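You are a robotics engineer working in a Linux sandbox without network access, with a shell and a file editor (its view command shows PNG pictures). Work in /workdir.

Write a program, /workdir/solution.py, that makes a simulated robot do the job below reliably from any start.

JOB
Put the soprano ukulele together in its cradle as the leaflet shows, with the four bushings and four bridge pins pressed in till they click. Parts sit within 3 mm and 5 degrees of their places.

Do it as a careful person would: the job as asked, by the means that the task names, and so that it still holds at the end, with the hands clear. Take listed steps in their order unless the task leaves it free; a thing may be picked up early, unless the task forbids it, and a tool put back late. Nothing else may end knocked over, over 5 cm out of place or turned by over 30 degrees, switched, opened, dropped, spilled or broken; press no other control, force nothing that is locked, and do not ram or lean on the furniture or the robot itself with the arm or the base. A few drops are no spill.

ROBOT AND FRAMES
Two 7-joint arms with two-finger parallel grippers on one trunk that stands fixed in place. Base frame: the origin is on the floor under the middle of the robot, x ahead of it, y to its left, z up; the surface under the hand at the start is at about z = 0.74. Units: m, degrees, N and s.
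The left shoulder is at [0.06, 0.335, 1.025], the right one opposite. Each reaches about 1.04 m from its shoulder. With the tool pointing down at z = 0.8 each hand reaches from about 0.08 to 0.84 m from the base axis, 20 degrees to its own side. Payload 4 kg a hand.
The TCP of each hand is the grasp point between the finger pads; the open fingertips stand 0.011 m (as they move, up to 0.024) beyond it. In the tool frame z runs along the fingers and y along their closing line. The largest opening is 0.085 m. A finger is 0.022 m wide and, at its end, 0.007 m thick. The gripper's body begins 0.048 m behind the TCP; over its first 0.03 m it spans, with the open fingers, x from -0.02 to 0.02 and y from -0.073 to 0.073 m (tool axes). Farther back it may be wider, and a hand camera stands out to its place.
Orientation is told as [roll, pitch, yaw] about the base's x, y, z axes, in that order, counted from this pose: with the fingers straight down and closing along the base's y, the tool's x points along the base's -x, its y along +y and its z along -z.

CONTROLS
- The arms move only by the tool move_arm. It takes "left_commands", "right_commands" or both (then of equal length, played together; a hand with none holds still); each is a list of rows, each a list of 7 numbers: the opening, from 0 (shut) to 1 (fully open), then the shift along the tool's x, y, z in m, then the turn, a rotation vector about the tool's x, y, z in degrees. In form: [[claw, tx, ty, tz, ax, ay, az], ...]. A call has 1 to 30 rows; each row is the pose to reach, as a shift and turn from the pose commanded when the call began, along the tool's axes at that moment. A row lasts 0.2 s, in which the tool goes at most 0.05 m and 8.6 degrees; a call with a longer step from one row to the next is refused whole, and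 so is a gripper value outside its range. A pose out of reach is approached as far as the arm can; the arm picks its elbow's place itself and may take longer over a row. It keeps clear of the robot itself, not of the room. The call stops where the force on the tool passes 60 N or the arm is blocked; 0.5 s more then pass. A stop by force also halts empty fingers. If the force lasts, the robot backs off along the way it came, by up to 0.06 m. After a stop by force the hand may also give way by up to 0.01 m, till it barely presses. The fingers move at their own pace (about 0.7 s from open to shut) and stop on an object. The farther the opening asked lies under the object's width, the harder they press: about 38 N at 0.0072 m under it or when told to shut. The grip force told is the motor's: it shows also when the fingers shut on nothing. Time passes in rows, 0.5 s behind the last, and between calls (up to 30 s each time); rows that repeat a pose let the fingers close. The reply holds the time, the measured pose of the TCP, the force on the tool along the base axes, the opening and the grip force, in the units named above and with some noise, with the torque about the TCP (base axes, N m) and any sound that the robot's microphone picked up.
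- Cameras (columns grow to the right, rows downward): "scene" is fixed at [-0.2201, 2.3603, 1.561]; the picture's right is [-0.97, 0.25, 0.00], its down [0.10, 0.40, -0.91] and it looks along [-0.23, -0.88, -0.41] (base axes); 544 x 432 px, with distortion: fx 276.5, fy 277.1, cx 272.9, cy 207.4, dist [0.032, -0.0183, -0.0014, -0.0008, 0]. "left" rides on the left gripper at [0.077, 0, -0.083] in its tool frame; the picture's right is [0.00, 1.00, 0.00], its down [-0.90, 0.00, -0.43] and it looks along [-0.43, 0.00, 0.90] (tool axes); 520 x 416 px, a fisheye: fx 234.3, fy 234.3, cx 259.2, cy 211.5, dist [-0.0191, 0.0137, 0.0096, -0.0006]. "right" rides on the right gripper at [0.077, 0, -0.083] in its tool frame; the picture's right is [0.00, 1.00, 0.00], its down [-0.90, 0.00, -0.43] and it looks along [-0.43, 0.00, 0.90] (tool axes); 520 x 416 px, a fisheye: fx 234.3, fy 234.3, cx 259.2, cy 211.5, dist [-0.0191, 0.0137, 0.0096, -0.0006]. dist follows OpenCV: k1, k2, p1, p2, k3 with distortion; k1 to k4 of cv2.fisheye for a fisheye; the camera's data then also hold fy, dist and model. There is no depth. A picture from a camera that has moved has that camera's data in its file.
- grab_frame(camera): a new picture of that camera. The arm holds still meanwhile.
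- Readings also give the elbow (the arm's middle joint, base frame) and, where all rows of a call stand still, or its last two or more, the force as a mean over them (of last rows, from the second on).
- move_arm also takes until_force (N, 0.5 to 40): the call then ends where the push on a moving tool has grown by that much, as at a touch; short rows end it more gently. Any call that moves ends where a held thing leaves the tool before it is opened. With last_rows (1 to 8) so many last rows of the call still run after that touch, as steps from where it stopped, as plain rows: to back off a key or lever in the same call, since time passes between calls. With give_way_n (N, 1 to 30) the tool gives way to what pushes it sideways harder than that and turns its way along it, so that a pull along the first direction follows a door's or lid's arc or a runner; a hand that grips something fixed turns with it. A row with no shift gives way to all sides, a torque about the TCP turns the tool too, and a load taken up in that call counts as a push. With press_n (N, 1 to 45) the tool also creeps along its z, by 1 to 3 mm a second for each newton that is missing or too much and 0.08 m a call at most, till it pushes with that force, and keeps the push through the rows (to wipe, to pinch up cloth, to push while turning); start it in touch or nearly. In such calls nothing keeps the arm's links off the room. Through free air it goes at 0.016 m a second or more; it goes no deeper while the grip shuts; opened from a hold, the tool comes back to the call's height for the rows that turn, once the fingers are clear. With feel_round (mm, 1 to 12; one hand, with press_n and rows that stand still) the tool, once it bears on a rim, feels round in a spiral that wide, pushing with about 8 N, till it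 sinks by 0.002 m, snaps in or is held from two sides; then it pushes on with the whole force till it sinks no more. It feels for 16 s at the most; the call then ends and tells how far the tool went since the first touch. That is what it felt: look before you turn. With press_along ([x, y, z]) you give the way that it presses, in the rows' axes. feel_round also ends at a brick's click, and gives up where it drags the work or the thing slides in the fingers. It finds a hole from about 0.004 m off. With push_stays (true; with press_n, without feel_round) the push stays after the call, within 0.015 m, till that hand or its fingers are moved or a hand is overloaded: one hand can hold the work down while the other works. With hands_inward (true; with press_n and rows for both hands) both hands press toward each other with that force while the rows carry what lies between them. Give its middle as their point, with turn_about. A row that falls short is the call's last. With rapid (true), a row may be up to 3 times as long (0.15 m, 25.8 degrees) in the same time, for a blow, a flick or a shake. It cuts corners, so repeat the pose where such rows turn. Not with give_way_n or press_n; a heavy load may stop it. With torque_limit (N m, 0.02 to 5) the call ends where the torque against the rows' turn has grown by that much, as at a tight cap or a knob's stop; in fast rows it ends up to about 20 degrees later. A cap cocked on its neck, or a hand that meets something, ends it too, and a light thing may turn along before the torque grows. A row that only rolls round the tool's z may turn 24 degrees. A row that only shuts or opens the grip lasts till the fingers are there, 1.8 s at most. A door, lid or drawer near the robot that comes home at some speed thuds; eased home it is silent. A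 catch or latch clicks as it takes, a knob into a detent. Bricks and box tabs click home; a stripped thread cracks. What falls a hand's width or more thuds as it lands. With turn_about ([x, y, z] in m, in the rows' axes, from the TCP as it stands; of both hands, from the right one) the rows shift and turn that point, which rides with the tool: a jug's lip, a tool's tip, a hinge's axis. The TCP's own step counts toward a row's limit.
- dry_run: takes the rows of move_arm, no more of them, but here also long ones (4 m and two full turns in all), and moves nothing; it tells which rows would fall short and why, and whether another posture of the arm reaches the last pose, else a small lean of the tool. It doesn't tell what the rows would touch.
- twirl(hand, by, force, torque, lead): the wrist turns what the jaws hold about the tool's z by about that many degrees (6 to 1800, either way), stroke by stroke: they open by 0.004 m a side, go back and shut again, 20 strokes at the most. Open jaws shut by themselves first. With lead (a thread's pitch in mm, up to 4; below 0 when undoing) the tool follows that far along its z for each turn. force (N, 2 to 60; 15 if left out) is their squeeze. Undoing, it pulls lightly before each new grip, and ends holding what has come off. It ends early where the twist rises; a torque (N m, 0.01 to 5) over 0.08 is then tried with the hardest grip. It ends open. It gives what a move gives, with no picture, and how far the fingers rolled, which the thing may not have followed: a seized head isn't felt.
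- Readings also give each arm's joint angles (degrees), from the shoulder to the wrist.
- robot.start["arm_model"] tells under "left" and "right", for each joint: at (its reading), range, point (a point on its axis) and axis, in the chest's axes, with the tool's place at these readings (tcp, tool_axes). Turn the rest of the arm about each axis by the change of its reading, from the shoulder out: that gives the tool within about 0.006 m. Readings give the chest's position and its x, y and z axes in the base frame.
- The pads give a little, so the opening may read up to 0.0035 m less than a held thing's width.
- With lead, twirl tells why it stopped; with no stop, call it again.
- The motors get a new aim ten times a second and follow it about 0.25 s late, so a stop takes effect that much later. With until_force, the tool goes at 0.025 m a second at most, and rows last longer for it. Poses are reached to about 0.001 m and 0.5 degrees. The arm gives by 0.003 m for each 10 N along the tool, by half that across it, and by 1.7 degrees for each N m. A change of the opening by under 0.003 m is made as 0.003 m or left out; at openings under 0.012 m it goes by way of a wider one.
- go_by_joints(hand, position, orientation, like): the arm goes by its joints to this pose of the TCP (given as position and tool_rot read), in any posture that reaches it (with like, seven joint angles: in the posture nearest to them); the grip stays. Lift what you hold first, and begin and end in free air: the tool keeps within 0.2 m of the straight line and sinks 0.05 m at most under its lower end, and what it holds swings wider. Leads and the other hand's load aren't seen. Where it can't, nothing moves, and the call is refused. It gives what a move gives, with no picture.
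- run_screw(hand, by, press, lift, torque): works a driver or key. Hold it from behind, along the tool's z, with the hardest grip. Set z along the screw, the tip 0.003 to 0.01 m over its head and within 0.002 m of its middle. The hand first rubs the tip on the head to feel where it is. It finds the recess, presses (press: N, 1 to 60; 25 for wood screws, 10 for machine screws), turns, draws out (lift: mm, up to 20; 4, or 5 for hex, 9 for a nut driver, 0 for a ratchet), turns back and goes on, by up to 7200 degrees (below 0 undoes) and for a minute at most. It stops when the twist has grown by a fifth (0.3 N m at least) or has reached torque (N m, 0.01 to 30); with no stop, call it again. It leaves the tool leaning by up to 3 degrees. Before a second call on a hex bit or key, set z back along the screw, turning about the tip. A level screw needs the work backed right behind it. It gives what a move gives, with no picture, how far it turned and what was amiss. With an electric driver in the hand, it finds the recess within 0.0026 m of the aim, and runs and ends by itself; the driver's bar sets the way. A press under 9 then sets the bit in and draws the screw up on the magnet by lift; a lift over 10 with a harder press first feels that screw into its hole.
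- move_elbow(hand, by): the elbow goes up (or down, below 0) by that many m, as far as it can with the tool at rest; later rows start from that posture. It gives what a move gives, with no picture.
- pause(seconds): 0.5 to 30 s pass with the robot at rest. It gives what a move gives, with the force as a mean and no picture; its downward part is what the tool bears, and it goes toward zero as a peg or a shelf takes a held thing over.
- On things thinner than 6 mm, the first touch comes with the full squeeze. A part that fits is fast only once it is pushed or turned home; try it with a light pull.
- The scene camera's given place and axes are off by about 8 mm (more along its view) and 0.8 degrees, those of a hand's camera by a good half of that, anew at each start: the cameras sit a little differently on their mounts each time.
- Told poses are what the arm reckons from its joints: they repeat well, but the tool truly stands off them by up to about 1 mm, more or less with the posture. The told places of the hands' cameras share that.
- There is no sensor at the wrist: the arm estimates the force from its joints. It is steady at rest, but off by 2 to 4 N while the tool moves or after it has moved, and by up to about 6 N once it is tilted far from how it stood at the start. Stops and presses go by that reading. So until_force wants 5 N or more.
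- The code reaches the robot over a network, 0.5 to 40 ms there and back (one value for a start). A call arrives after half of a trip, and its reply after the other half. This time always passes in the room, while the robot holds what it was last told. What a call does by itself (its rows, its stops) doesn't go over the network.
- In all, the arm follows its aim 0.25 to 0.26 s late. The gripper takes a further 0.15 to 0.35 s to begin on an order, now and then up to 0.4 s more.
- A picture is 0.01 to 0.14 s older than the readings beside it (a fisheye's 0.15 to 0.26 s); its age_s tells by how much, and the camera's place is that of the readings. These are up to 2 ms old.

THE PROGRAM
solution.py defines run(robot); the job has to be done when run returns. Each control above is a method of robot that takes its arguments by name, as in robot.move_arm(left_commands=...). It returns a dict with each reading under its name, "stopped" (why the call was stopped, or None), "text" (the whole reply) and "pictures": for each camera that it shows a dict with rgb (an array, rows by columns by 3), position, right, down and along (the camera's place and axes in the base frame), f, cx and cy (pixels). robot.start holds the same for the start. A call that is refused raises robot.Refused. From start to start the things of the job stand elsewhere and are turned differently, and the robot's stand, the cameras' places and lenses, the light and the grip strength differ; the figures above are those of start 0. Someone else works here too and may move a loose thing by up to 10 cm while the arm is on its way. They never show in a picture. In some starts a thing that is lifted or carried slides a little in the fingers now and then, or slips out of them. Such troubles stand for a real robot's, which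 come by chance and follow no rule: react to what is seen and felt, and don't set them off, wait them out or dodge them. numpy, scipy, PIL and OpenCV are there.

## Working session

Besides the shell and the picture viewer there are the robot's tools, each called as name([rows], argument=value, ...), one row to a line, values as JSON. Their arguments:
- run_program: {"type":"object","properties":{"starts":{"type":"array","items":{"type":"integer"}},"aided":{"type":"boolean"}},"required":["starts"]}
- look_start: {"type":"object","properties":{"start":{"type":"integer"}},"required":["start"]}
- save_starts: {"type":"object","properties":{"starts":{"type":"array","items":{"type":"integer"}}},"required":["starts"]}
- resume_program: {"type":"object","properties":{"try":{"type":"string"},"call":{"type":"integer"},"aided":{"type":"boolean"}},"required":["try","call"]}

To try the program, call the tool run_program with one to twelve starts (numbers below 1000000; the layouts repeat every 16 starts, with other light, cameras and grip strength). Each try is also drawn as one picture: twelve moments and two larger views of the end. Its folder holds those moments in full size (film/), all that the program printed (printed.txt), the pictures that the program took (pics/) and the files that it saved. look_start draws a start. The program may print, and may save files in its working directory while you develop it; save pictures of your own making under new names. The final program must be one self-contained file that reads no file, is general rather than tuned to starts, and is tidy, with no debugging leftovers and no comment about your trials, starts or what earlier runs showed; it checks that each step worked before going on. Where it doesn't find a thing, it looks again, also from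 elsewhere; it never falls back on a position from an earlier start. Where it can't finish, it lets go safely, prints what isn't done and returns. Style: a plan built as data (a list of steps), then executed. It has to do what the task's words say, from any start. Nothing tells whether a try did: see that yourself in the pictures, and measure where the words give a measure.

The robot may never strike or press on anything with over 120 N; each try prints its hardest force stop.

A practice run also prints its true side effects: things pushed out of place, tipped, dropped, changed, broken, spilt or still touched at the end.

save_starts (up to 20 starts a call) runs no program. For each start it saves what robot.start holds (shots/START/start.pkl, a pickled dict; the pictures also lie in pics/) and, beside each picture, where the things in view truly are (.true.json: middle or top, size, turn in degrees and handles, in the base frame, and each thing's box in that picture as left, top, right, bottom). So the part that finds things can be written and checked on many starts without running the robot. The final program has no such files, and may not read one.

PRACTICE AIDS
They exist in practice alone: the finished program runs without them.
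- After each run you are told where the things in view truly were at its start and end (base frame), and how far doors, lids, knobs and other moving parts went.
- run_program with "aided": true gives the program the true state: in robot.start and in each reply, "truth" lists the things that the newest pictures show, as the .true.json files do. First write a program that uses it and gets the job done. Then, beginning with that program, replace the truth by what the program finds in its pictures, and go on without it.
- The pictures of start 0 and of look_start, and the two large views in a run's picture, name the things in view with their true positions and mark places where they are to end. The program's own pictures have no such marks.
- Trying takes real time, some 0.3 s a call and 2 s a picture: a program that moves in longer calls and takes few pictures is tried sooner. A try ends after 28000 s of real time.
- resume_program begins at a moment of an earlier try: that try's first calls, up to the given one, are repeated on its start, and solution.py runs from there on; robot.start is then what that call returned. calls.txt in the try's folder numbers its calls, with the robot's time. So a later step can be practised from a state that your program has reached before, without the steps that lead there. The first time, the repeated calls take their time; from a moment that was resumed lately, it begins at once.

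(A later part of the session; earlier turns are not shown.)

```bash
cd /workdir && cat src/10_geometry.py src/40_hand.py src/50_bench.py
```

```text
import copy
import re
from collections import namedtuple
from dataclasses import dataclass, field, replace
from functools import cached_property, reduce
from itertools import combinations, product

import cv2
import numpy as np
from scipy import ndimage, optimize
from scipy.spatial.transform import Rotation


# ---------------------------------------------------------------- geometry

X, Y, Z = np.eye(3)


def pose(position=(0, 0, 0), rotation=np.eye(3)):
    T = np.eye(4)
    T[:3, :3], T[:3, 3] = rotation, position
    return T


def shift(x=0.0, y=0.0, z=0.0):
    return pose((x, y, z))


def turn(axis, degrees):
    """A turn about a unit axis through the origin."""
    a = np.radians(degrees)
    K = np.array([[0, -axis[2], axis[1]], [axis[2], 0, -axis[0]], [-axis[1], axis[0], 0]])
    return pose(rotation=np.eye(3) + np.sin(a) * K + (1 - np.cos(a)) * K @ K)


def nudge(six):
    """The pose given by a shift and a rotation vector in degrees."""
    return pose(six[:3], Rotation.from_rotvec(six[3:6], degrees=True).as_matrix())


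def as_six(T):
    return np.r_[T[:3, 3], Rotation.from_matrix(T[:3, :3]).as_rotvec(degrees=True)]


def inv(T):
    return pose(-T[:3, :3].T @ T[:3, 3], T[:3, :3].T)


def apply(T, points):
    return np.asarray(points, float) @ T[:3, :3].T + T[:3, 3]


def norm(vectors):
    return np.sqrt(np.einsum("...i,...i", vectors, vectors))


def unit(vectors):
    return vectors / (norm(vectors)[..., None] + 1e-12)


def angle_between(a, b):
    return np.degrees(np.arccos(np.clip(unit(a) @ unit(b), -1, 1)))


def heading(vector):
    return np.degrees(np.arctan2(vector[1], vector[0]))


def gap_between(A, B):
    """How far apart two poses are: (millimetres, degrees)."""
    six = as_six(inv(A) @ B)
    return norm(six[:3]), norm(six[3:])


def roll_of(T):
    """The share of a turn that is about its own z, from -180 to 180 degrees."""
    return np.degrees(np.arctan2(T[1, 0] - T[0, 1], T[0, 0] + T[1, 1]))


def at_height(T, z):
    return shift(z=z - T[2, 3]) @ T


DOWN = turn(Y, 180)     # the tool pointing down, its camera on the robot's side


# ---------------------------------------------------------------- arms and hands

class Trouble(Exception):
    """A step did not work out."""


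class Lost(Trouble):
    """A part is not where it was thought to be."""


class Doubtful(Lost):
    """What was taken for a part may be none."""


def hand_underside(opening):
    """Points, in the tool's frame, on those faces of the hand that look toward its fingertips."""
    tip, half = fingertip(opening), opening / 2
    faces = [(-12, 12, half, half + 8.5, tip), (-10, 10, half, half + 15, tip - 5), (-15, 15, 0, half + 24, tip - 36),
             (-20, 20, 0, half + 37, tip - 44), (-21, 21, 0, 74, -48), (0, 102, 0, 26, -58), (-62, 0, 0, 40, -78)]
    return np.array([(x, side * y, z) for x0, x1, y0, y1, z in faces for side in (-1, 1)
                     for x in np.linspace(x0, x1, 9) for y in np.linspace(y0, y1, 7)])


class Arm:
    """The joints of one arm, for choosing postures that are far from their limits."""

    EASY = np.array([-10, 55, -35, 70, 30, 65, 0])
    SCALE = np.array([120, 120, 50, 200, 80, 200, 500])
    LOW = np.array([-110, 0, -110, 24, -120, 22, -155])
    HIGH = np.array([90, 95, 60, 130, 120, 102, 155])

    def __init__(self, model, chest):
        self.at, self.range = np.array(model["at"]), np.array(model["range"])
        self.points = np.array(model["point"]) * 1000 + chest
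        self.axes = unit(np.array(model["axis"]))
        self.tool = pose(np.array(model["tcp"]) * 1000 + chest,
                         Rotation.from_matrix(np.array(model["tool_axes"]).T).as_matrix())
        self.shoulder = self.points[1]
        self.wrist = apply(inv(self.tool), self.points[5])
        self.hand_sense = np.sign(self.axes[6] @ self.tool[:3, 2])

    def forward(self, joints):
        T = np.eye(4)
        for point, axis, angle in zip(self.points, self.axes, joints - self.at):
            step = turn(axis, angle)
            step[:3, 3] = point - step[:3, :3] @ point
            T = T @ step
        return T @ self.tool

    def stretch(self, tool):
        """How far the wrist is from the shoulder."""
        return norm(apply(tool, self.wrist) - self.shoulder)

    def posture(self, tool, seeds=None):
        """The easiest joint angles for a pose of the tool, and how awkward they are."""
        def strain(joints):
            miss = as_six(inv(tool) @ self.forward(joints))
            beyond = np.maximum(self.LOW - joints, 0) + np.maximum(joints - self.HIGH, 0)
            return np.r_[miss[:3], 3 * miss[3:], (joints - self.EASY) / self.SCALE, beyond / 8]

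        if seeds is None:
            seeds = [np.r_[self.EASY[:6], roll] for roll in (-120, 0, 120)]
        low, high = self.range[:, 0] + 3, self.range[:, 1] - 3
        best = min((optimize.least_squares(strain, np.clip(seed, low + 1, high - 1), bounds=(low, high),
                                           ftol=1e-3, max_nfev=40) for seed in seeds), key=lambda r: r.cost)
        return best.x, 2 * best.cost


class Hand:
    """One arm with its gripper and camera."""

    def __init__(self, robot, side):
        self.robot, self.side = robot, side
        start = robot.start
        self.arm = Arm(start["arm_model"][side], np.array(start["chest position"]) * 1000)
        self.offset = np.zeros(3)       # from the arm's readings to the places told for its camera
        self.balance = np.ones(3)
        self.clicked = False
        self.load = self.held = None    # the part that it holds, and that part's pose in the tool's frame
        self.least_gap = 0.0            # a narrower gap means that it has lost the part
        self.read(start)
        self.aim, self.opening = self.tool, min(self.gap, 85)
        self.first_view = View(start["pictures"][side], self)
        self.told_mount = inv(self.tool) @ self.first_view.told
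        self.mount = self.told_mount

    def read(self, reply):
        rotation = Rotation.from_euler("xyz", reply[f"{self.side}_tool_rot"], degrees=True).as_matrix()
        self.tool = pose(np.array(reply[f"{self.side}_position"]) * 1000 + self.offset, rotation) @ DOWN
        self.gap = reply[f"{self.side}_finger_gap"] * 1000
        self.force = np.array(reply[f"{self.side}_ft_force"])
        self.joints = np.array(reply[f"{self.side}_joint angles"])
        self.elbow = reply[f"{self.side}_elbow"][2] * 1000
        self.reply = reply
        self.clicked |= bool(re.search(r"heard:.*(snap|click)", reply.get("text", "")))
        return reply

    def order(self, control, **arguments):
        try:
            return self.read(control(**arguments))
        except self.robot.Refused as refusal:
            raise Trouble(f"the robot refused a move ({refusal})") from None

    def look(self):
        view = View(self.robot.grab_frame(camera=self.side)["pictures"][self.side], self)
        self.tool = view.tool
        return view

    def learn_told_mount(self, readings, views):
        """Finds how the places told for the camera follow from the arm's readings."""
        terms = np.vstack([np.c_[T[:3, :3], np.eye(3)] for T in readings] + [0.05 * np.eye(6)[3:]])
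        gaps = np.concatenate([view.told[:3, 3] - T[:3, 3] for T, view in zip(readings, views)] + [np.zeros(3)])
        answer = np.linalg.lstsq(terms, gaps, rcond=None)[0]
        turns = Rotation.from_matrix([(inv(T) @ view.told)[:3, :3] for T, view in zip(readings, views)])
        self.told_mount = self.mount = pose(answer[:3], turns.mean().as_matrix())
        self.offset, self.aim = self.offset + answer[3:], pose(answer[3:]) @ self.aim
        self.tool = views[-1].tool

    def play(self, path, gain=0.4, **options):
        """Runs rows through some poses, and keeps track of the pose that the arm now aims at."""
        rows = [[self.opening / 85, *(as_six(inv(self.aim) @ T) * [0.001, 0.001, 0.001, 1, 1, 1]).tolist()]
                for T in path]
        reply = self.order(self.robot.move_arm, **{f"{self.side}_commands": rows}, **options)
        self.aim = path[-1]
        if reply["stopped"]:
            self.aim = self.tool
        elif norm(self.force) < 10:
            off = as_six(inv(self.aim) @ self.tool)
            self.aim = self.aim @ nudge(off * (1.0 if norm(off[:3]) > 0.9 or norm(off[3:]) > 1 else gain))
        if self.load and (self.gap < self.least_gap or "left the tool" in str(reply["stopped"])):
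            self.load = None
            raise Lost("it slipped out of the fingers")
        return reply

    def follow(self, path, **options):
        """Goes through some poses, until it is stopped or falls short."""
        for first in range(0, len(path), 30):
            rows = path[first:first + 30]
            reply = self.play(rows, **options)
            distance, angle = gap_between(self.tool, rows[-1])
            if reply["stopped"] or distance > 12 or angle > 1.5:
                break

    def way_to(self, target, pace=35.0, swing=7.0):
        """Poses along the straight way to a pose, so many millimetres and degrees apart.

        It rolls the way round that the last joint allows.
        """
        way = inv(self.aim) @ target
        roll = roll_of(way)
        tilt = as_six(way @ turn(Z, -roll))
        if abs(roll) > 90 or abs(roll) > 10 and abs(self.joints[6] + self.arm.hand_sense * roll) > 110:
            wanted = self.arm.hand_sense * (self.arm.posture(target)[0][6] - self.joints[6])
            roll += 360.0 * round((wanted - roll) / 360)
        count = int(np.ceil(max(norm(tilt[:3]) / pace, np.hypot(norm(tilt[3:]), roll) / swing, 1e-3)))
        return [self.aim @ nudge(tilt * k / count) @ turn(Z, roll * k / count) for k in range(1, count + 1)]

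    def move(self, target, opening=None, pace=35.0, settle=1, **options):
        """Goes straight to a pose, and stays there for some rows to settle."""
        if opening is not None:
            self.opening = opening
        self.follow(self.way_to(target, pace) + [target] * settle, **options)

    def poise(self, target, **options):
        """Goes to a pose as exactly as it can, with the elbow well above the bench."""
        self.move(target, settle=2, **options)
        if self.elbow < self.arm.shoulder[2] - 60:
            self.order(self.robot.move_elbow, hand=self.side, by=0.1)
            note("elbow", self.elbow, self.joints, as_six(inv(target) @ self.tool))
        for _ in range(3):
            if gap_between(self.tool, target)[0] > 0.35 and not self.reply["stopped"]:
                self.play([target] * 2, gain=0.7)

    def travel(self, target, height, opening=None):
        """Goes up to a height, over to a pose and down to it."""
        if self.tool[2, 3] < height - 3:
            self.move(self.in_reach(at_height(self.aim, height), 719), settle=0)
        over = self.in_reach(at_height(target, max(height, target[2, 3])), 719)
        if max(gap_between(self.aim, over)) > 3:
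            self.move(over, opening, settle=0)
        if gap_between(self.tool, over)[1] > 3 and not self.reply["stopped"]:
            note("JUMP", self.joints, gap_between(self.tool, over))
            self.rise(70)
            self.jump(self.in_reach(shift(z=70) @ over))
        self.move(target, opening, pace=20, settle=3)
        if gap_between(self.tool, target)[0] > 5 or gap_between(self.tool, target)[1] > 3:
            raise Trouble(f"the {self.side} hand did not get where it was sent")

    def jump(self, target, joints=None):
        """Goes by its joints to a pose, in an easy posture."""
        if joints is None:
            joints = self.arm.posture(target)[0]
        angles = Rotation.from_matrix((target @ DOWN)[:3, :3]).as_euler("xyz", degrees=True)
        self.order(self.robot.go_by_joints, hand=self.side, orientation=angles.tolist(), like=joints.tolist(),
                   position=((target[:3, 3] - self.offset) / 1000).tolist())
        self.aim = self.tool

    def fingers(self, opening):
        self.opening, self.load = min(opening, 85), None
        self.play([self.aim] * 2)

    def lower(self, target, force=7.0, pace=1.5):
        """Goes to a pose until it meets some force, and tells how far above the pose it stands."""
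        self.move(target, pace=pace, until_force=force)
        return self.tool[2, 3] - target[2, 3]

    def rise(self, distance, pace=20.0, **options):
        self.move(self.in_reach(shift(z=distance) @ self.tool, 719), pace=pace, **options)

    def in_reach(self, tool, stretch=700):
        """The pose, drawn level toward the shoulder as far as needed."""
        while self.arm.stretch(tool) > stretch:
            tool = pose(5 * unit((self.arm.shoulder - apply(tool, self.arm.wrist)) * (1, 1, 0))) @ tool
        return tool

    def leaning(self, tool, pivot, stretch=716, pitching=6):
        """The pose, leaned about a point of the tool as far as needed to reach it, mostly by pitching."""
        def leaned(angles):
            return tool @ pose(pivot) @ nudge(np.r_[0, 0, 0, angles, 0]) @ inv(pose(pivot))

        angles = np.zeros(2)
        while self.arm.stretch(leaned(angles)) > stretch and norm(angles) < 40:
            slope = np.array([self.arm.stretch(leaned(angles + d)) - self.arm.stretch(leaned(angles))
                              for d in 0.1 * np.eye(2)])
            angles -= 0.25 * unit(slope * (1, pitching))
        return leaned(angles)


# ---------------------------------------------------------------- the bench and the cameras

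CLEAR = 55.0                    # an empty hand passes over everything with its TCP this high
SPRUCE = np.array([163, 134, 84])


def above(frame, x, y, z, yaw=0.0):
    """The tool pointing down at a point of a frame; at yaw 0 its camera is on the -x side."""
    return frame @ shift(x, y, z) @ turn(Z, yaw) @ DOWN


class Bench:
    """The two hands and what they know of the work."""

    def __init__(self, robot):
        self.hands = {side: Hand(robot, side) for side in ("left", "right")}
        self.board = None               # the frame of the body as it was found in its cradle
        self.parts, self.views = [], []
        self.doubts = []                # parts that did not show where they were thought to be

    def height(self, z):
        return self.board[2, 3] + z

    def relief(self, without=None):
        return Relief(self.board, [part for part in self.parts if part is not without])

    @property
    def decoys(self):
        """What has been taken for a part more than once, and was none."""
        return [a for a, b in combinations(self.doubts, 2) if a.overlaps(b)]

    def loose(self, kind):
        return [part for part in self.parts if part.kind.name == kind.name and not part.fitted]

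    def missing(self, kind):
        return max(kind.count - sum(part.kind.name == kind.name for part in self.parts), 0)

    def park(self, hand):
        side = 1 if hand.side == "left" else -1
        spot = shift(400, side * 480, self.height(200)) @ turn(Z, side * 45) @ DOWN
        if gap_between(hand.tool, spot)[0] > 20:
            hand.travel(spot, self.height(120))

    def take_hand(self, side):
        """One hand, with the other out of its way."""
        for other in self.hands.values():
            if other.side != side:
                self.park(other)
        return self.hands[side]

    def find_body(self):
        top = 740 - TABLE
        score, body = max((spot_body(hand.first_view, top) for hand in self.hands.values()), key=lambda f: f[0])
        for hand in self.hands.values():
            if score < 0.6:
                hand.move(shift(550, 150 * np.sign(hand.tool[1, 3]), 1080) @ DOWN)
                score, body = spot_body(hand.look(), top)
        if score < 0.6:
            raise Trouble("the body is not in sight")
        self.board = body

    def tune_camera(self, side):
        """Learns how a camera sits on its hand and how it renders colours, from views of the body."""
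        hand = self.take_hand(side)
        sign = 1 if side == "left" else -1
        readings, views = [], []
        for x, y, z, yaw, lean in ((50, 0, 90, 0, 0), (0, 50, 70, 90, 0), (0, 20, 110, 90, 20), (-40, 0, 70, 180, 0)):
            spot = above(self.board, x, sign * (y + 40), z, sign * yaw) @ turn(Y, lean)
            hand.travel(hand.in_reach(spot), self.height(CLEAR), 85)
            readings.append(hand.tool)
            views.append(hand.look())
        hand.learn_told_mount(readings, views)

        colours, seen = views[0].colours(Plot(self.board, (-45, 45), (40, 100), 3).points)
        hand.balance = hand.balance * SPRUCE / np.median(colours[seen], 0)
        fingers = [(view, finger_shape(view.gap), lambda x: inv(hand.mount @ nudge(x)) @ DOWN) for view in views]
        x, _ = refine(fingers, [4, 4, 2, 0, 0, 0], (16, 12, 8, 5, 3))
        hand.mount = hand.mount @ nudge(x)

        body = spot_body(views[0], self.height(0), self.board)[1]
        marks = [(view, BODY, lambda x, tool=view.tool: inv(tool @ hand.mount @ nudge(x)) @ body @ nudge(x[6:]))
                 for view in views]
        x, counts = refine(marks + fingers, [5, 5, 5, 0.6, 0.6, 0.6, 5, 5, 3, 0, 0, 3], (10, 8, 6, 4, 3, 2, 2))
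        seen, fitting = np.sum(counts, 0)
        if fitting < 0.6 * seen:
            raise Trouble(f"the {side} camera's views of the body do not agree")
        hand.mount, self.board = hand.mount @ nudge(x), body @ nudge(x[6:])

    def look_from(self, hand, spots):
        """Pictures with the tool over some points of the workboard, each given with a yaw."""
        views = []
        for x, y, z, yaw in spots:
            hand.travel(hand.in_reach(above(self.board, x, y, z, yaw)), self.height(max(z, CLEAR)), 85)
            views.append(hand.look())
        return views

    def survey(self, side, aside=0):
        """Takes pictures of one hand's half of the bench."""
        near, far = (110, 330) if side == "left" else (-140, -400)
        spots = [(50, near, 180), (50, far, 180), (-40, far, 0), (-40, near, 0)]
        self.views += self.look_from(self.take_hand(side), [(x - aside, y + aside, 110, yaw) for x, y, yaw in spots])

    def take_stock(self, kinds=KINDS):
        """Finds the parts that are not known yet in the pictures of the latest surveys."""
        for kind in kinds:
            self.parts += in_holders(self.views, kind, self.relief())[:self.missing(kind)]
        for kind in kinds:
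            if self.missing(kind):
                self.parts += lying_about(self.views, kind, self.missing(kind), self.relief(), self.decoys)
        self.views = []

    def search_near(self, kind, point):
        """Looks for a part round a point, from close by and from two sides."""
        x, y, _ = apply(inv(self.board), point)
        views = self.look_from(self.take_hand(kind.side), [(min(x, 120) - 40, y - 25, 70, 180), (x + 40, y + 25, 70, 0)])
        floor = apply(self.board, (x, y, BOARD))
        self.parts += (in_holders(views, kind, self.relief())
                       or lying_about(views, kind, 1, self.relief(), self.decoys, floor, 220))

    def notice_pins(self, view, point):
        """Finds anew, in a picture from close by, the pins that lie round a point."""
        near = [pin for pin in self.loose(PINS) if norm(pin.middle - point) < 50]
        relief = Relief(self.board, [part for part in self.parts if part not in near])
        for found in lying_about([view], PINS, 3, relief, floor=point - 3 * Z, reach=50):
            known = min(near, key=lambda pin: norm(pin.middle - found.middle), default=None)
            if known and norm(known.middle - found.middle) < 10:
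                near.remove(known)
                known.pose, known.sureness = found.pose, found.sureness
            elif found.sureness > 0.4:
                self.parts.append(found)

    def locate(self, kind):
        """Makes sure that a loose part of a kind is known, looking all over the bench if need be."""
        for aside in (0, 60, -50):
            for side in sorted(self.hands, key=lambda side: side != kind.side):
                if not self.loose(kind):
                    self.survey(side, aside)
                    self.take_stock([kind])
            if self.loose(kind):
                return
            self.doubts = []
        raise Trouble(f"no {kind.name} is in sight")
```

```bash
cd /workdir && cat src/33_kit.py src/35_search.py
```

```text
# ---------------------------------------------------------------- the parts and the workboard

# Mixes of the logarithms of red, green and blue in which a material stands out in any light.
PALE, YELLOW, REDDISH = (0, 0, 1), (0, 0.7, -0.7), (2.2, -2.8, 0.15)


def ring(radius, x, y, first):
    """Offsets (x, y, spin) at a point and round it."""
    return [(x, y, 0)] + [(x + radius * np.cos(a), y + radius * np.sin(a), 0)
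                          for a in np.radians(first + np.array([0, 180, 60, 240, 120, 300]))]


def grid(xs, ys, spins, count):
    """So many offsets (x, y, spin) mixed from some values of each, which are given with the likeliest first."""
    return sorted(product(xs, ys, spins),
                  key=lambda o: 2 * xs.index(o[0]) + ys.index(o[1]) + 2 * spins.index(o[2]))[:count]


@dataclass(eq=False)
class Kind:
    """A kind of part: how it looks, how it may lie and how it is held."""
    name: str
    side: str               # the hand that fits it
    count: int
    shape: Shape
    tint: tuple
    grip: tuple             # x, y, z of the fingertips' middle and the yaw of the tool
    width: float            # between the fingers
    holders: tuple = ()     # where the workboard's holders take it, in the body's frame
    tip: float = 0.0        # how far it is tipped about its x when it is taken
    lyings: tuple = (0,)    # how far it may be tipped about its x when it lies about
    period: int = 360       # the turn about its z that leaves it the same, 0 if any does
    least: float = 0.5      # the share of its edges that pictures have to confirm
    in_hand: Shape = None   # how it looks between the fingers, if that is different
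    glints: tuple = ()      # pale details that could be taken for small parts
    tries: tuple = (ring(1.1, 0, 0, 0),) * 2     # rounds of offsets at which it is tried in its place
    righted: "Kind" = None  # if it has toppled: what it becomes by a quarter turn that brings its y up

    @property
    def long(self):
        return np.ptp(self.shape.corners[:, 1]) > 100

    @property
    def slides(self):
        """Shifts along a part over which its looks change little."""
        if self.long:
            return [shift(y=y) for y in (0, -8, 8, -16, 16, -24, 24)]
        return [shift(x=x) for x in ((0, -7, 7, -13, 13) if np.ptp(self.shape.corners[:, 0]) > 30 else (0,))]

    @property
    def thin(self):
        """Whether the fingertips have to go down to the floor for it."""
        return self.grip[2] + self.lying(self.tip)[2, 3] < 0.6

    @property
    def odds(self):
        """A bonus for fitting pictures the right way up, which is the likeliest."""
        return 0 if self.righted else 0.08

    @property
    def forms(self):
        """The ways in which it may stand, or have toppled."""
        return [kind for kind in KINDS + TOPPLED if kind.name == self.name]

    def lying(self, tip):
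        """Its pose when it lies tipped on a floor, with its middle over the origin."""
        corners = apply(turn(X, tip), self.shape.corners)
        middle = (corners.min(0) + corners.max(0)) / 2
        return shift(-middle[0], -middle[1], -corners[:, 2].min()) @ turn(X, tip)

    def toppled(self, shape, depth, period):
        """The same part a quarter turn farther from upright; it is held with its next foot just out of the fingers."""
        return replace(self, shape=shape, grip=(0, shape.corners[:, 1].min() + 12.5, -depth, -90), period=period,
                       width=min(np.ptp(shape.corners[:, 0]), 72), holders=(), righted=self)


BODIES = Kind("body", None, 1, BODY, None, None, None)
NECKS = Kind("neck", "right", 1, NECK, REDDISH, (0, -95, -14, -90), 38.0, [(144.8, -108.1, -15.1)], lyings=(0, 4),
             least=0.6, glints=[solid.corners for solid in NECK_KEYS + NECK_DOWELS + NECK_POSTS])
FRETBOARDS = Kind("fretboard", "left", 1, FRETBOARD, REDDISH, (0, 110, -4.3, 90), 40.0, [(152, -45.7, -40)],
                  least=0.55, glints=[prism([(21, y - 1), (21, y + 1)], 1, 0) for y in FRETS])
NUTS = Kind("nut", "right", 1, bone_block(34, 4.9, 11), PALE, (0, 0, -4.5, 180), 5.2, [(142, -425.6, -36.3)], period=180,
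            in_hand=held_bone_block(34, 4.9, 11),
            tries=(grid([0], [-0.2, 0.25, -0.65, 0.7, -1.1], [0, 0.9, -0.9], 12),) * 2)
BUSHINGS = Kind("bushing", "right", 4, BUSHING, YELLOW, (0, 0, -4.5, 180), 12.3,
                [(-53, -390.6, -40.1), (-23, -435.6, -40.1), (7, -390.6, -40.1), (37, -435.6, -40.1)], period=0,
                tries=(ring(1.1, -0.5, 0, 180),) * 2)
BRIDGES = Kind("bridge", "left", 1, BRIDGE, REDDISH, (0, 0, -6.5, 180), 26.0, [(137, 239.4, -39.1)], least=0.35)
SADDLES = Kind("saddle", "left", 1, bone_block(53.6, 2.9, 10), PALE, (0, 0, -4, 180), 3.2, [(-23, 199.4, -37.3)],
               period=180, in_hand=held_bone_block(53.6, 2.9, 10),
               tries=(grid([-0.2, 0.6, -1], [0, 0.5, -0.5, 1, -1], [0, -0.7, 0.7], 24),) * 2)
PINS = Kind("pin", "left", 4, PIN, PALE, (0, -7, -3.6, 90), 7.0, tip=83, lyings=(83,), period=0, least=0.55,
            in_hand=HELD_PIN, tries=(ring(0.9, 0, 0.8, 90), ring(1.3, 0, 0.8, 0)))
KINDS = [NECKS, FRETBOARDS, BRIDGES, NUTS, SADDLES, BUSHINGS, PINS]

TOPPLED = [NUTS.toppled(bone_block(34, 11, 4.9), 4.5, 180), SADDLES.toppled(bone_block(53.6, 10, 2.9), 2.7, 180),
           BUSHINGS.toppled(tumbled(BUSHING, -90), 10, 360), BRIDGES.toppled(tumbled(BRIDGE, -90), 16, 360)]
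TOPPLED += [TOPPLED[2].toppled(tumbled(BUSHING, 180, BUSHING.marks), 4.5, 0),
            TOPPLED[3].toppled(tumbled(BRIDGE, 180, [circle(x, -5, 2.2, 10, RED, RISE) for x in STRINGS]), 6.5, 360)]


@dataclass(eq=False)
class Part:
    """One part, and where it was last seen."""
    kind: Kind
    pose: np.ndarray
    fitted: bool = False
    sureness: float = 1.0

    @property
    def middle(self):
        return apply(self.pose, self.kind.shape.middle)

    def overlaps(self, other):
        """Whether both would be one and the same part."""
        return other.kind.name == self.kind.name and norm(other.middle - self.middle) < 0.8 * self.kind.forms[0].width


def box(x0, x1, y0, y1):
    return np.array([(x0, y0), (x1, y0), (x1, y1), (x0, y1)], float)


def disc(radius, x=0.0, y=0.0):
    return lathed([(radius, 0)], x, y)[:, :2]


def both_sides(half_outline):
    return np.vstack([half_outline, np.array(half_outline)[::-1] * (-1, 1)])


# Outlines and heights, in the body's frame, of the workboard and what is fixed to it.
BOARD, TABLE = -55.2, -68.2
FIXTURES = [
    (box(-98.5, 202, -471, 288), BOARD),
    (both_sides(BODY_OUTLINE), 0),
    *[(disc(5.5, side * x, y), -35) for side in (-1, 1) for x, y in ((91.5, 107), (46, 162), (60.5, 10), (64, -46))],
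    (box(-7, 7, -317, -276), -13.5),
    (box(138, 152, -350, -308), -28),
    *[(box(x - 4, x + 4, -106, -94), -47) for x in (131.5, 158.5)],
    *[(box(124, 180, y - 4, y + 4), -45) for y in (-13, 127)],
    (box(134, 150, -434, -417), -47),
    *[(disc(4, x, y), -47) for x, y, _ in BUSHINGS.holders],
    *[(box(x - 4, x + 4, 222, 257), -47) for x in (117, 157)],
    (box(-35, -11, 191, 208), -47),
    (box(-81.7, 54.3, 239, 259), -46.5),
]


class Relief:
    """A map of how high the workboard, its fixtures and some parts stand."""

    CELL, CORNER, SIZE = 0.5, np.array([-320, -640]), np.array([1280, 2360])

    def __init__(self, board, parts):
        self.board, self.parts = board, parts
        outlines = list(FIXTURES)
        for part in parts:
            outlines += [(hull(corners), corners[:, 2].max())
                         for corners in part.kind.shape.solids_at(inv(board) @ part.pose)]
        self.heights = np.full(self.SIZE[::-1], TABLE, np.float32)
        for outline, top in sorted(outlines, key=lambda item: item[1]):
            cv2.fillPoly(self.heights, [np.int32((outline - self.CORNER) / self.CELL * 16)], float(top), shift=4)

    def under(self, points):
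        """The height in the room of what lies under some points."""
        cells = np.rint((apply(inv(self.board), points)[..., :2] - self.CORNER) / self.CELL)
        cells = np.clip(cells, 0, self.SIZE - 1).astype(int)
        return self.heights[cells[..., 1], cells[..., 0]] + self.board[2, 3]

    def gap(self, points):
        """By how much the lowest of some points clears what is under it."""
        return (points[..., 2] - self.under(points)).min(-1)

    def leaves_room(self, tool, opening):
        """Whether a hand would stand clear of everything, the leaflet behind the workboard included."""
        points = apply(tool, hand_underside(opening))
        x, _, z = apply(inv(self.board), points).T
        return self.gap(points) > -2 and (x < 226 + 0.4 * (z - TABLE)).all()

    def in_sight(self, eye, point):
        return self.gap(point + np.arange(8, 120)[:, None] * unit(eye - point)) > 0

    def on_bench(self, points):
        """Whether points lie clear of the leaflet and of the things beyond the workboard's ends."""
        x, y, _ = np.moveaxis(apply(inv(self.board), points), -1, 0)
        return (-280 < x) & (x < 245) & (-570 < y) & (y < 460)


# ---------------------------------------------------------------- searching in pictures

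class Plot:
    """A level rectangle of the room, divided into square cells, on which pictures are laid out."""

    def __init__(self, frame, x_range, y_range, cell):
        self.frame, self.cell, self.corner = frame, cell, np.array([x_range[0], y_range[0]], float)
        x, y = np.meshgrid(np.arange(*x_range, cell), np.arange(*y_range, cell))
        self.points = apply(frame, np.dstack([x, y, 0 * x]))

    def place(self, column, row, yaw=0.0):
        return self.frame @ shift(*(self.corner + np.array([column, row]) * self.cell)) @ turn(Z, yaw)

    def stencil(self, polygons, yaw, rim):
        """Some polygons turned about their origin, and a band of a width round them."""
        size = int((max(norm(np.array(p)).max() for p in polygons) + rim) / self.cell) + 2
        inner = np.zeros((2 * size + 1,) * 2, np.uint8)
        for polygon in polygons:
            corners = np.array(polygon) @ turn(Z, yaw)[:2, :2].T / self.cell + size
            cv2.fillPoly(inner, [np.int32(corners * 16)], 1, shift=4)
        distance = cv2.distanceTransform(1 - inner, cv2.DIST_L2, 3) * self.cell
        return np.float32(inner), np.float32((distance > 0) & (distance <= rim))

    def best(self, scores, yaws, count, apart):
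        """The best places in a stack of score maps, one map for each yaw: (score, pose)."""
        top, found = np.max(scores, 0), []
        for _ in range(count):
            row, column = np.unravel_index(top.argmax(), top.shape)
            yaw = yaws[np.argmax([s[row, column] for s in scores])]
            found.append((float(top[row, column]), self.place(column, row, yaw)))
            cv2.circle(top, (int(column), int(row)), int(apart / self.cell), -9, -1)
        return found


def mean_under(stencil, values, seen):
    """The mean of the seen values under a stencil, wherever it is put; unseen parts count for little."""
    total, area = (cv2.filter2D(np.float32(a), -1, stencil, borderType=cv2.BORDER_CONSTANT)
                   for a in (values * seen, seen))
    return total / np.maximum(area, 0.6 * stencil.sum())


def spot_body(view, height, near=None):
    """The likeliest place of the pale top with its dark sound hole: (score, pose)."""
    if near is None:
        plot, yaws = Plot(shift(z=height), (200, 1000), (-550, 550), 3.0), np.arange(-180, 180, 6)
    else:
        plot, yaws = Plot(near, (-130, 130), (-120, 200), 1.0), np.arange(-6, 7, 1.5)
    colours, seen = view.colours(plot.points)
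    light = np.log(colours[..., 0] + colours[..., 1] + 8)
    light -= np.median(light[seen])
    hole, ring = plot.stencil([disc(19)], 0, 32)
    darkness = mean_under(ring, light, seen) - mean_under(hole, light, seen)
    scores = []
    for yaw in yaws:
        top, round_it = plot.stencil([both_sides(BODY_OUTLINE)], yaw, 15)
        paleness = mean_under(top, light, seen) - mean_under(round_it, light, seen)
        scores.append(np.minimum(paleness + 0.3 * darkness, 2 * darkness))
    return plot.best(scores, yaws, 1, 50)[0]


Patch = namedtuple("Patch", "score pose view kind lying")


def spot(view, kind, lying, relief, floor, reach, count):
    """Scores and poses of patches that have a part's colour and outline, near a point of a floor."""
    corners = apply(lying, kind.shape.corners)
    breadth, length = np.sort(np.ptp(corners[:, :2], axis=0))
    cell = float(np.clip(length / 60, 1.2, 4))
    plot = Plot(pose(floor + 0.7 * corners[:, 2].max() * Z), (-reach, reach), (-reach, reach), cell)
    colours, seen = view.colours(plot.points)
    seen &= relief.on_bench(plot.points)
    tint = cv2.GaussianBlur(np.float32(np.log(colours + 6) @ kind.tint), (0, 0), 0.7)
    tint[~seen] = 9
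    window = np.ones((int((breadth + 12) / cell) | 1,) * 2, np.uint8)
    contrast = np.minimum((tint - cv2.morphologyEx(tint, cv2.MORPH_OPEN, window)) / 0.4, 1) * seen
    outlines = [hull(apply(lying, solid.corners)) for solid in kind.shape.solids if solid not in NECK_KEYS]
    yaws = np.arange(0, 360, np.degrees(6 * cell / length))
    if kind.period == 180 or length < breadth + 1:
        yaws = yaws[yaws < (kind.period or 1)]
    scores = []
    for yaw in yaws:
        inner, rim = plot.stencil(outlines, yaw, 3 + cell)
        scores.append(cv2.filter2D(contrast, -1, inner / inner.sum() - rim / rim.sum(), borderType=cv2.BORDER_CONSTANT))
    return [found for found in plot.best(scores, yaws, count, 0.4 * length + 4) if found[0] > 0.2]


def shows(patch, part):
    """Whether a patch lies on the picture of a part."""
    outline = hull(patch.view.pixels(apply(part.pose, part.kind.shape.corners)))
    return cv2.pointPolygonTest(np.float32(outline), patch.view.pixels(patch.pose[:3, 3]).tolist(), True) > -3


def settlings(patch, relief):
    """The poses in which a part would rest on something and be seen as a patch."""
    kind = patch.kind
    eye, top = patch.view.camera[:3, 3], 0.7 * apply(patch.lying, kind.shape.corners)[:, 2].max()
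    sight = patch.pose[:3, 3] - eye
    flips = (0, 180) if kind.period == 360 or kind is PINS else (0,)
    found = []
    for floor in np.unique(relief.under(Plot(pose(patch.pose[:3, 3]), (-90, 90), (-90, 90), 2.5).points).round()):
        place = pose(eye + sight * (floor + top - eye[2]) / sight[2] - top * Z, patch.pose[:3, :3])
        borne = abs(relief.under(apply(place @ patch.lying, kind.shape.corners)) - floor) < 1.5
        if borne.mean() > 0.25:
            found += [place @ turn(Z, flip) @ patch.lying for flip in flips]
    return found


def witnesses(views, point, relief):
    """The pictures that have a point in sight, the nearest first."""
    able = [v for v in views if v.sees(apply(inv(v.camera), point)) and relief.in_sight(v.camera[:3, 3], point)]
    return sorted(able, key=lambda view: norm(view.camera[:3, 3] - point))


def confirm(views, kind, guess):
    return best_fit(views, kind.shape, guess, kind.slides, [3, 3, 1.5, 0.3, 0.3, 5], (7, 5, 3, 2, 2))


def in_holders(views, kind, relief):
    """The parts of a kind, not known yet, that some pictures show in the workboard's holders."""
    found = []
    for holder in kind.holders:
        guess = relief.board @ shift(*holder)
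        able = witnesses(views, apply(guess, kind.shape.middle * (1, 1, 0)), relief)
        if able and all(norm(part.pose[:3, 3] - guess[:3, 3]) > 8 for part in relief.parts):
            seen = confirm(able[:2], kind, guess)
            if seen.score > kind.least:
                found.append(Part(kind, seen.pose))
    return found


def lookalikes(kind, relief, decoys):
    """Solids round all that is known and could be taken for a part of a kind."""
    solids = [apply(relief.board, lathed([(34, 0)]))]
    for part in relief.parts + [decoy for decoy in decoys if decoy.kind.name == kind.name]:
        if part.kind.tint == kind.tint:
            solids += part.kind.shape.solids_at(part.pose)
        elif kind.tint != REDDISH:
            solids += [apply(part.pose, corners) for corners in part.kind.glints]
    return solids


def lying_about(views, kind, wanted, relief, decoys=(), floor=None, reach=260):
    """Up to so many parts of a kind that some pictures show and that are not known yet, the surest first."""
    patches = []
    for view in views:
        centre = np.r_[view.camera[:2, 3], relief.board[2, 3] + BOARD] if floor is None else floor
        masked = view.behind(lookalikes(kind, relief, decoys))
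        for form, tip in product(kind.forms, kind.lyings):
            patches += [Patch(score, place, view, form, form.lying(tip))
                        for score, place in spot(masked, form, form.lying(tip), relief, centre, reach, wanted + 5)]
    patches.sort(key=lambda patch: -patch.score)
    found = []
    while patches and (len(found) < wanted or patches[0].score > found[wanted - 1].sureness):
        first = patches[0]
        alike = [p for p in patches if p.view is first.view and norm(p.pose[:3, 3] - first.pose[:3, 3]) < 8]
        others = [view for view in views if view is not first.view]
        fits = [(confirm([first.view] + witnesses(others, apply(guess, patch.kind.shape.middle), relief)[:1],
                         patch.kind, guess), patch.kind) for patch in alike for guess in settlings(patch, relief)]
        patches = [p for p in patches if not any(p is q for q in alike)]
        if not fits:
            continue
        best, form = max(fits, key=lambda item: item[0].score + item[1].odds)
        part = Part(form, best.pose, sureness=first.score * best.score)
        if best.score > kind.least and not any(part.overlaps(other) for other in relief.parts):
            patches = [p for p in patches if not shows(p, part)]
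            found = sorted(found + [part], key=lambda item: -item.sureness)
    return found[:wanted]
```

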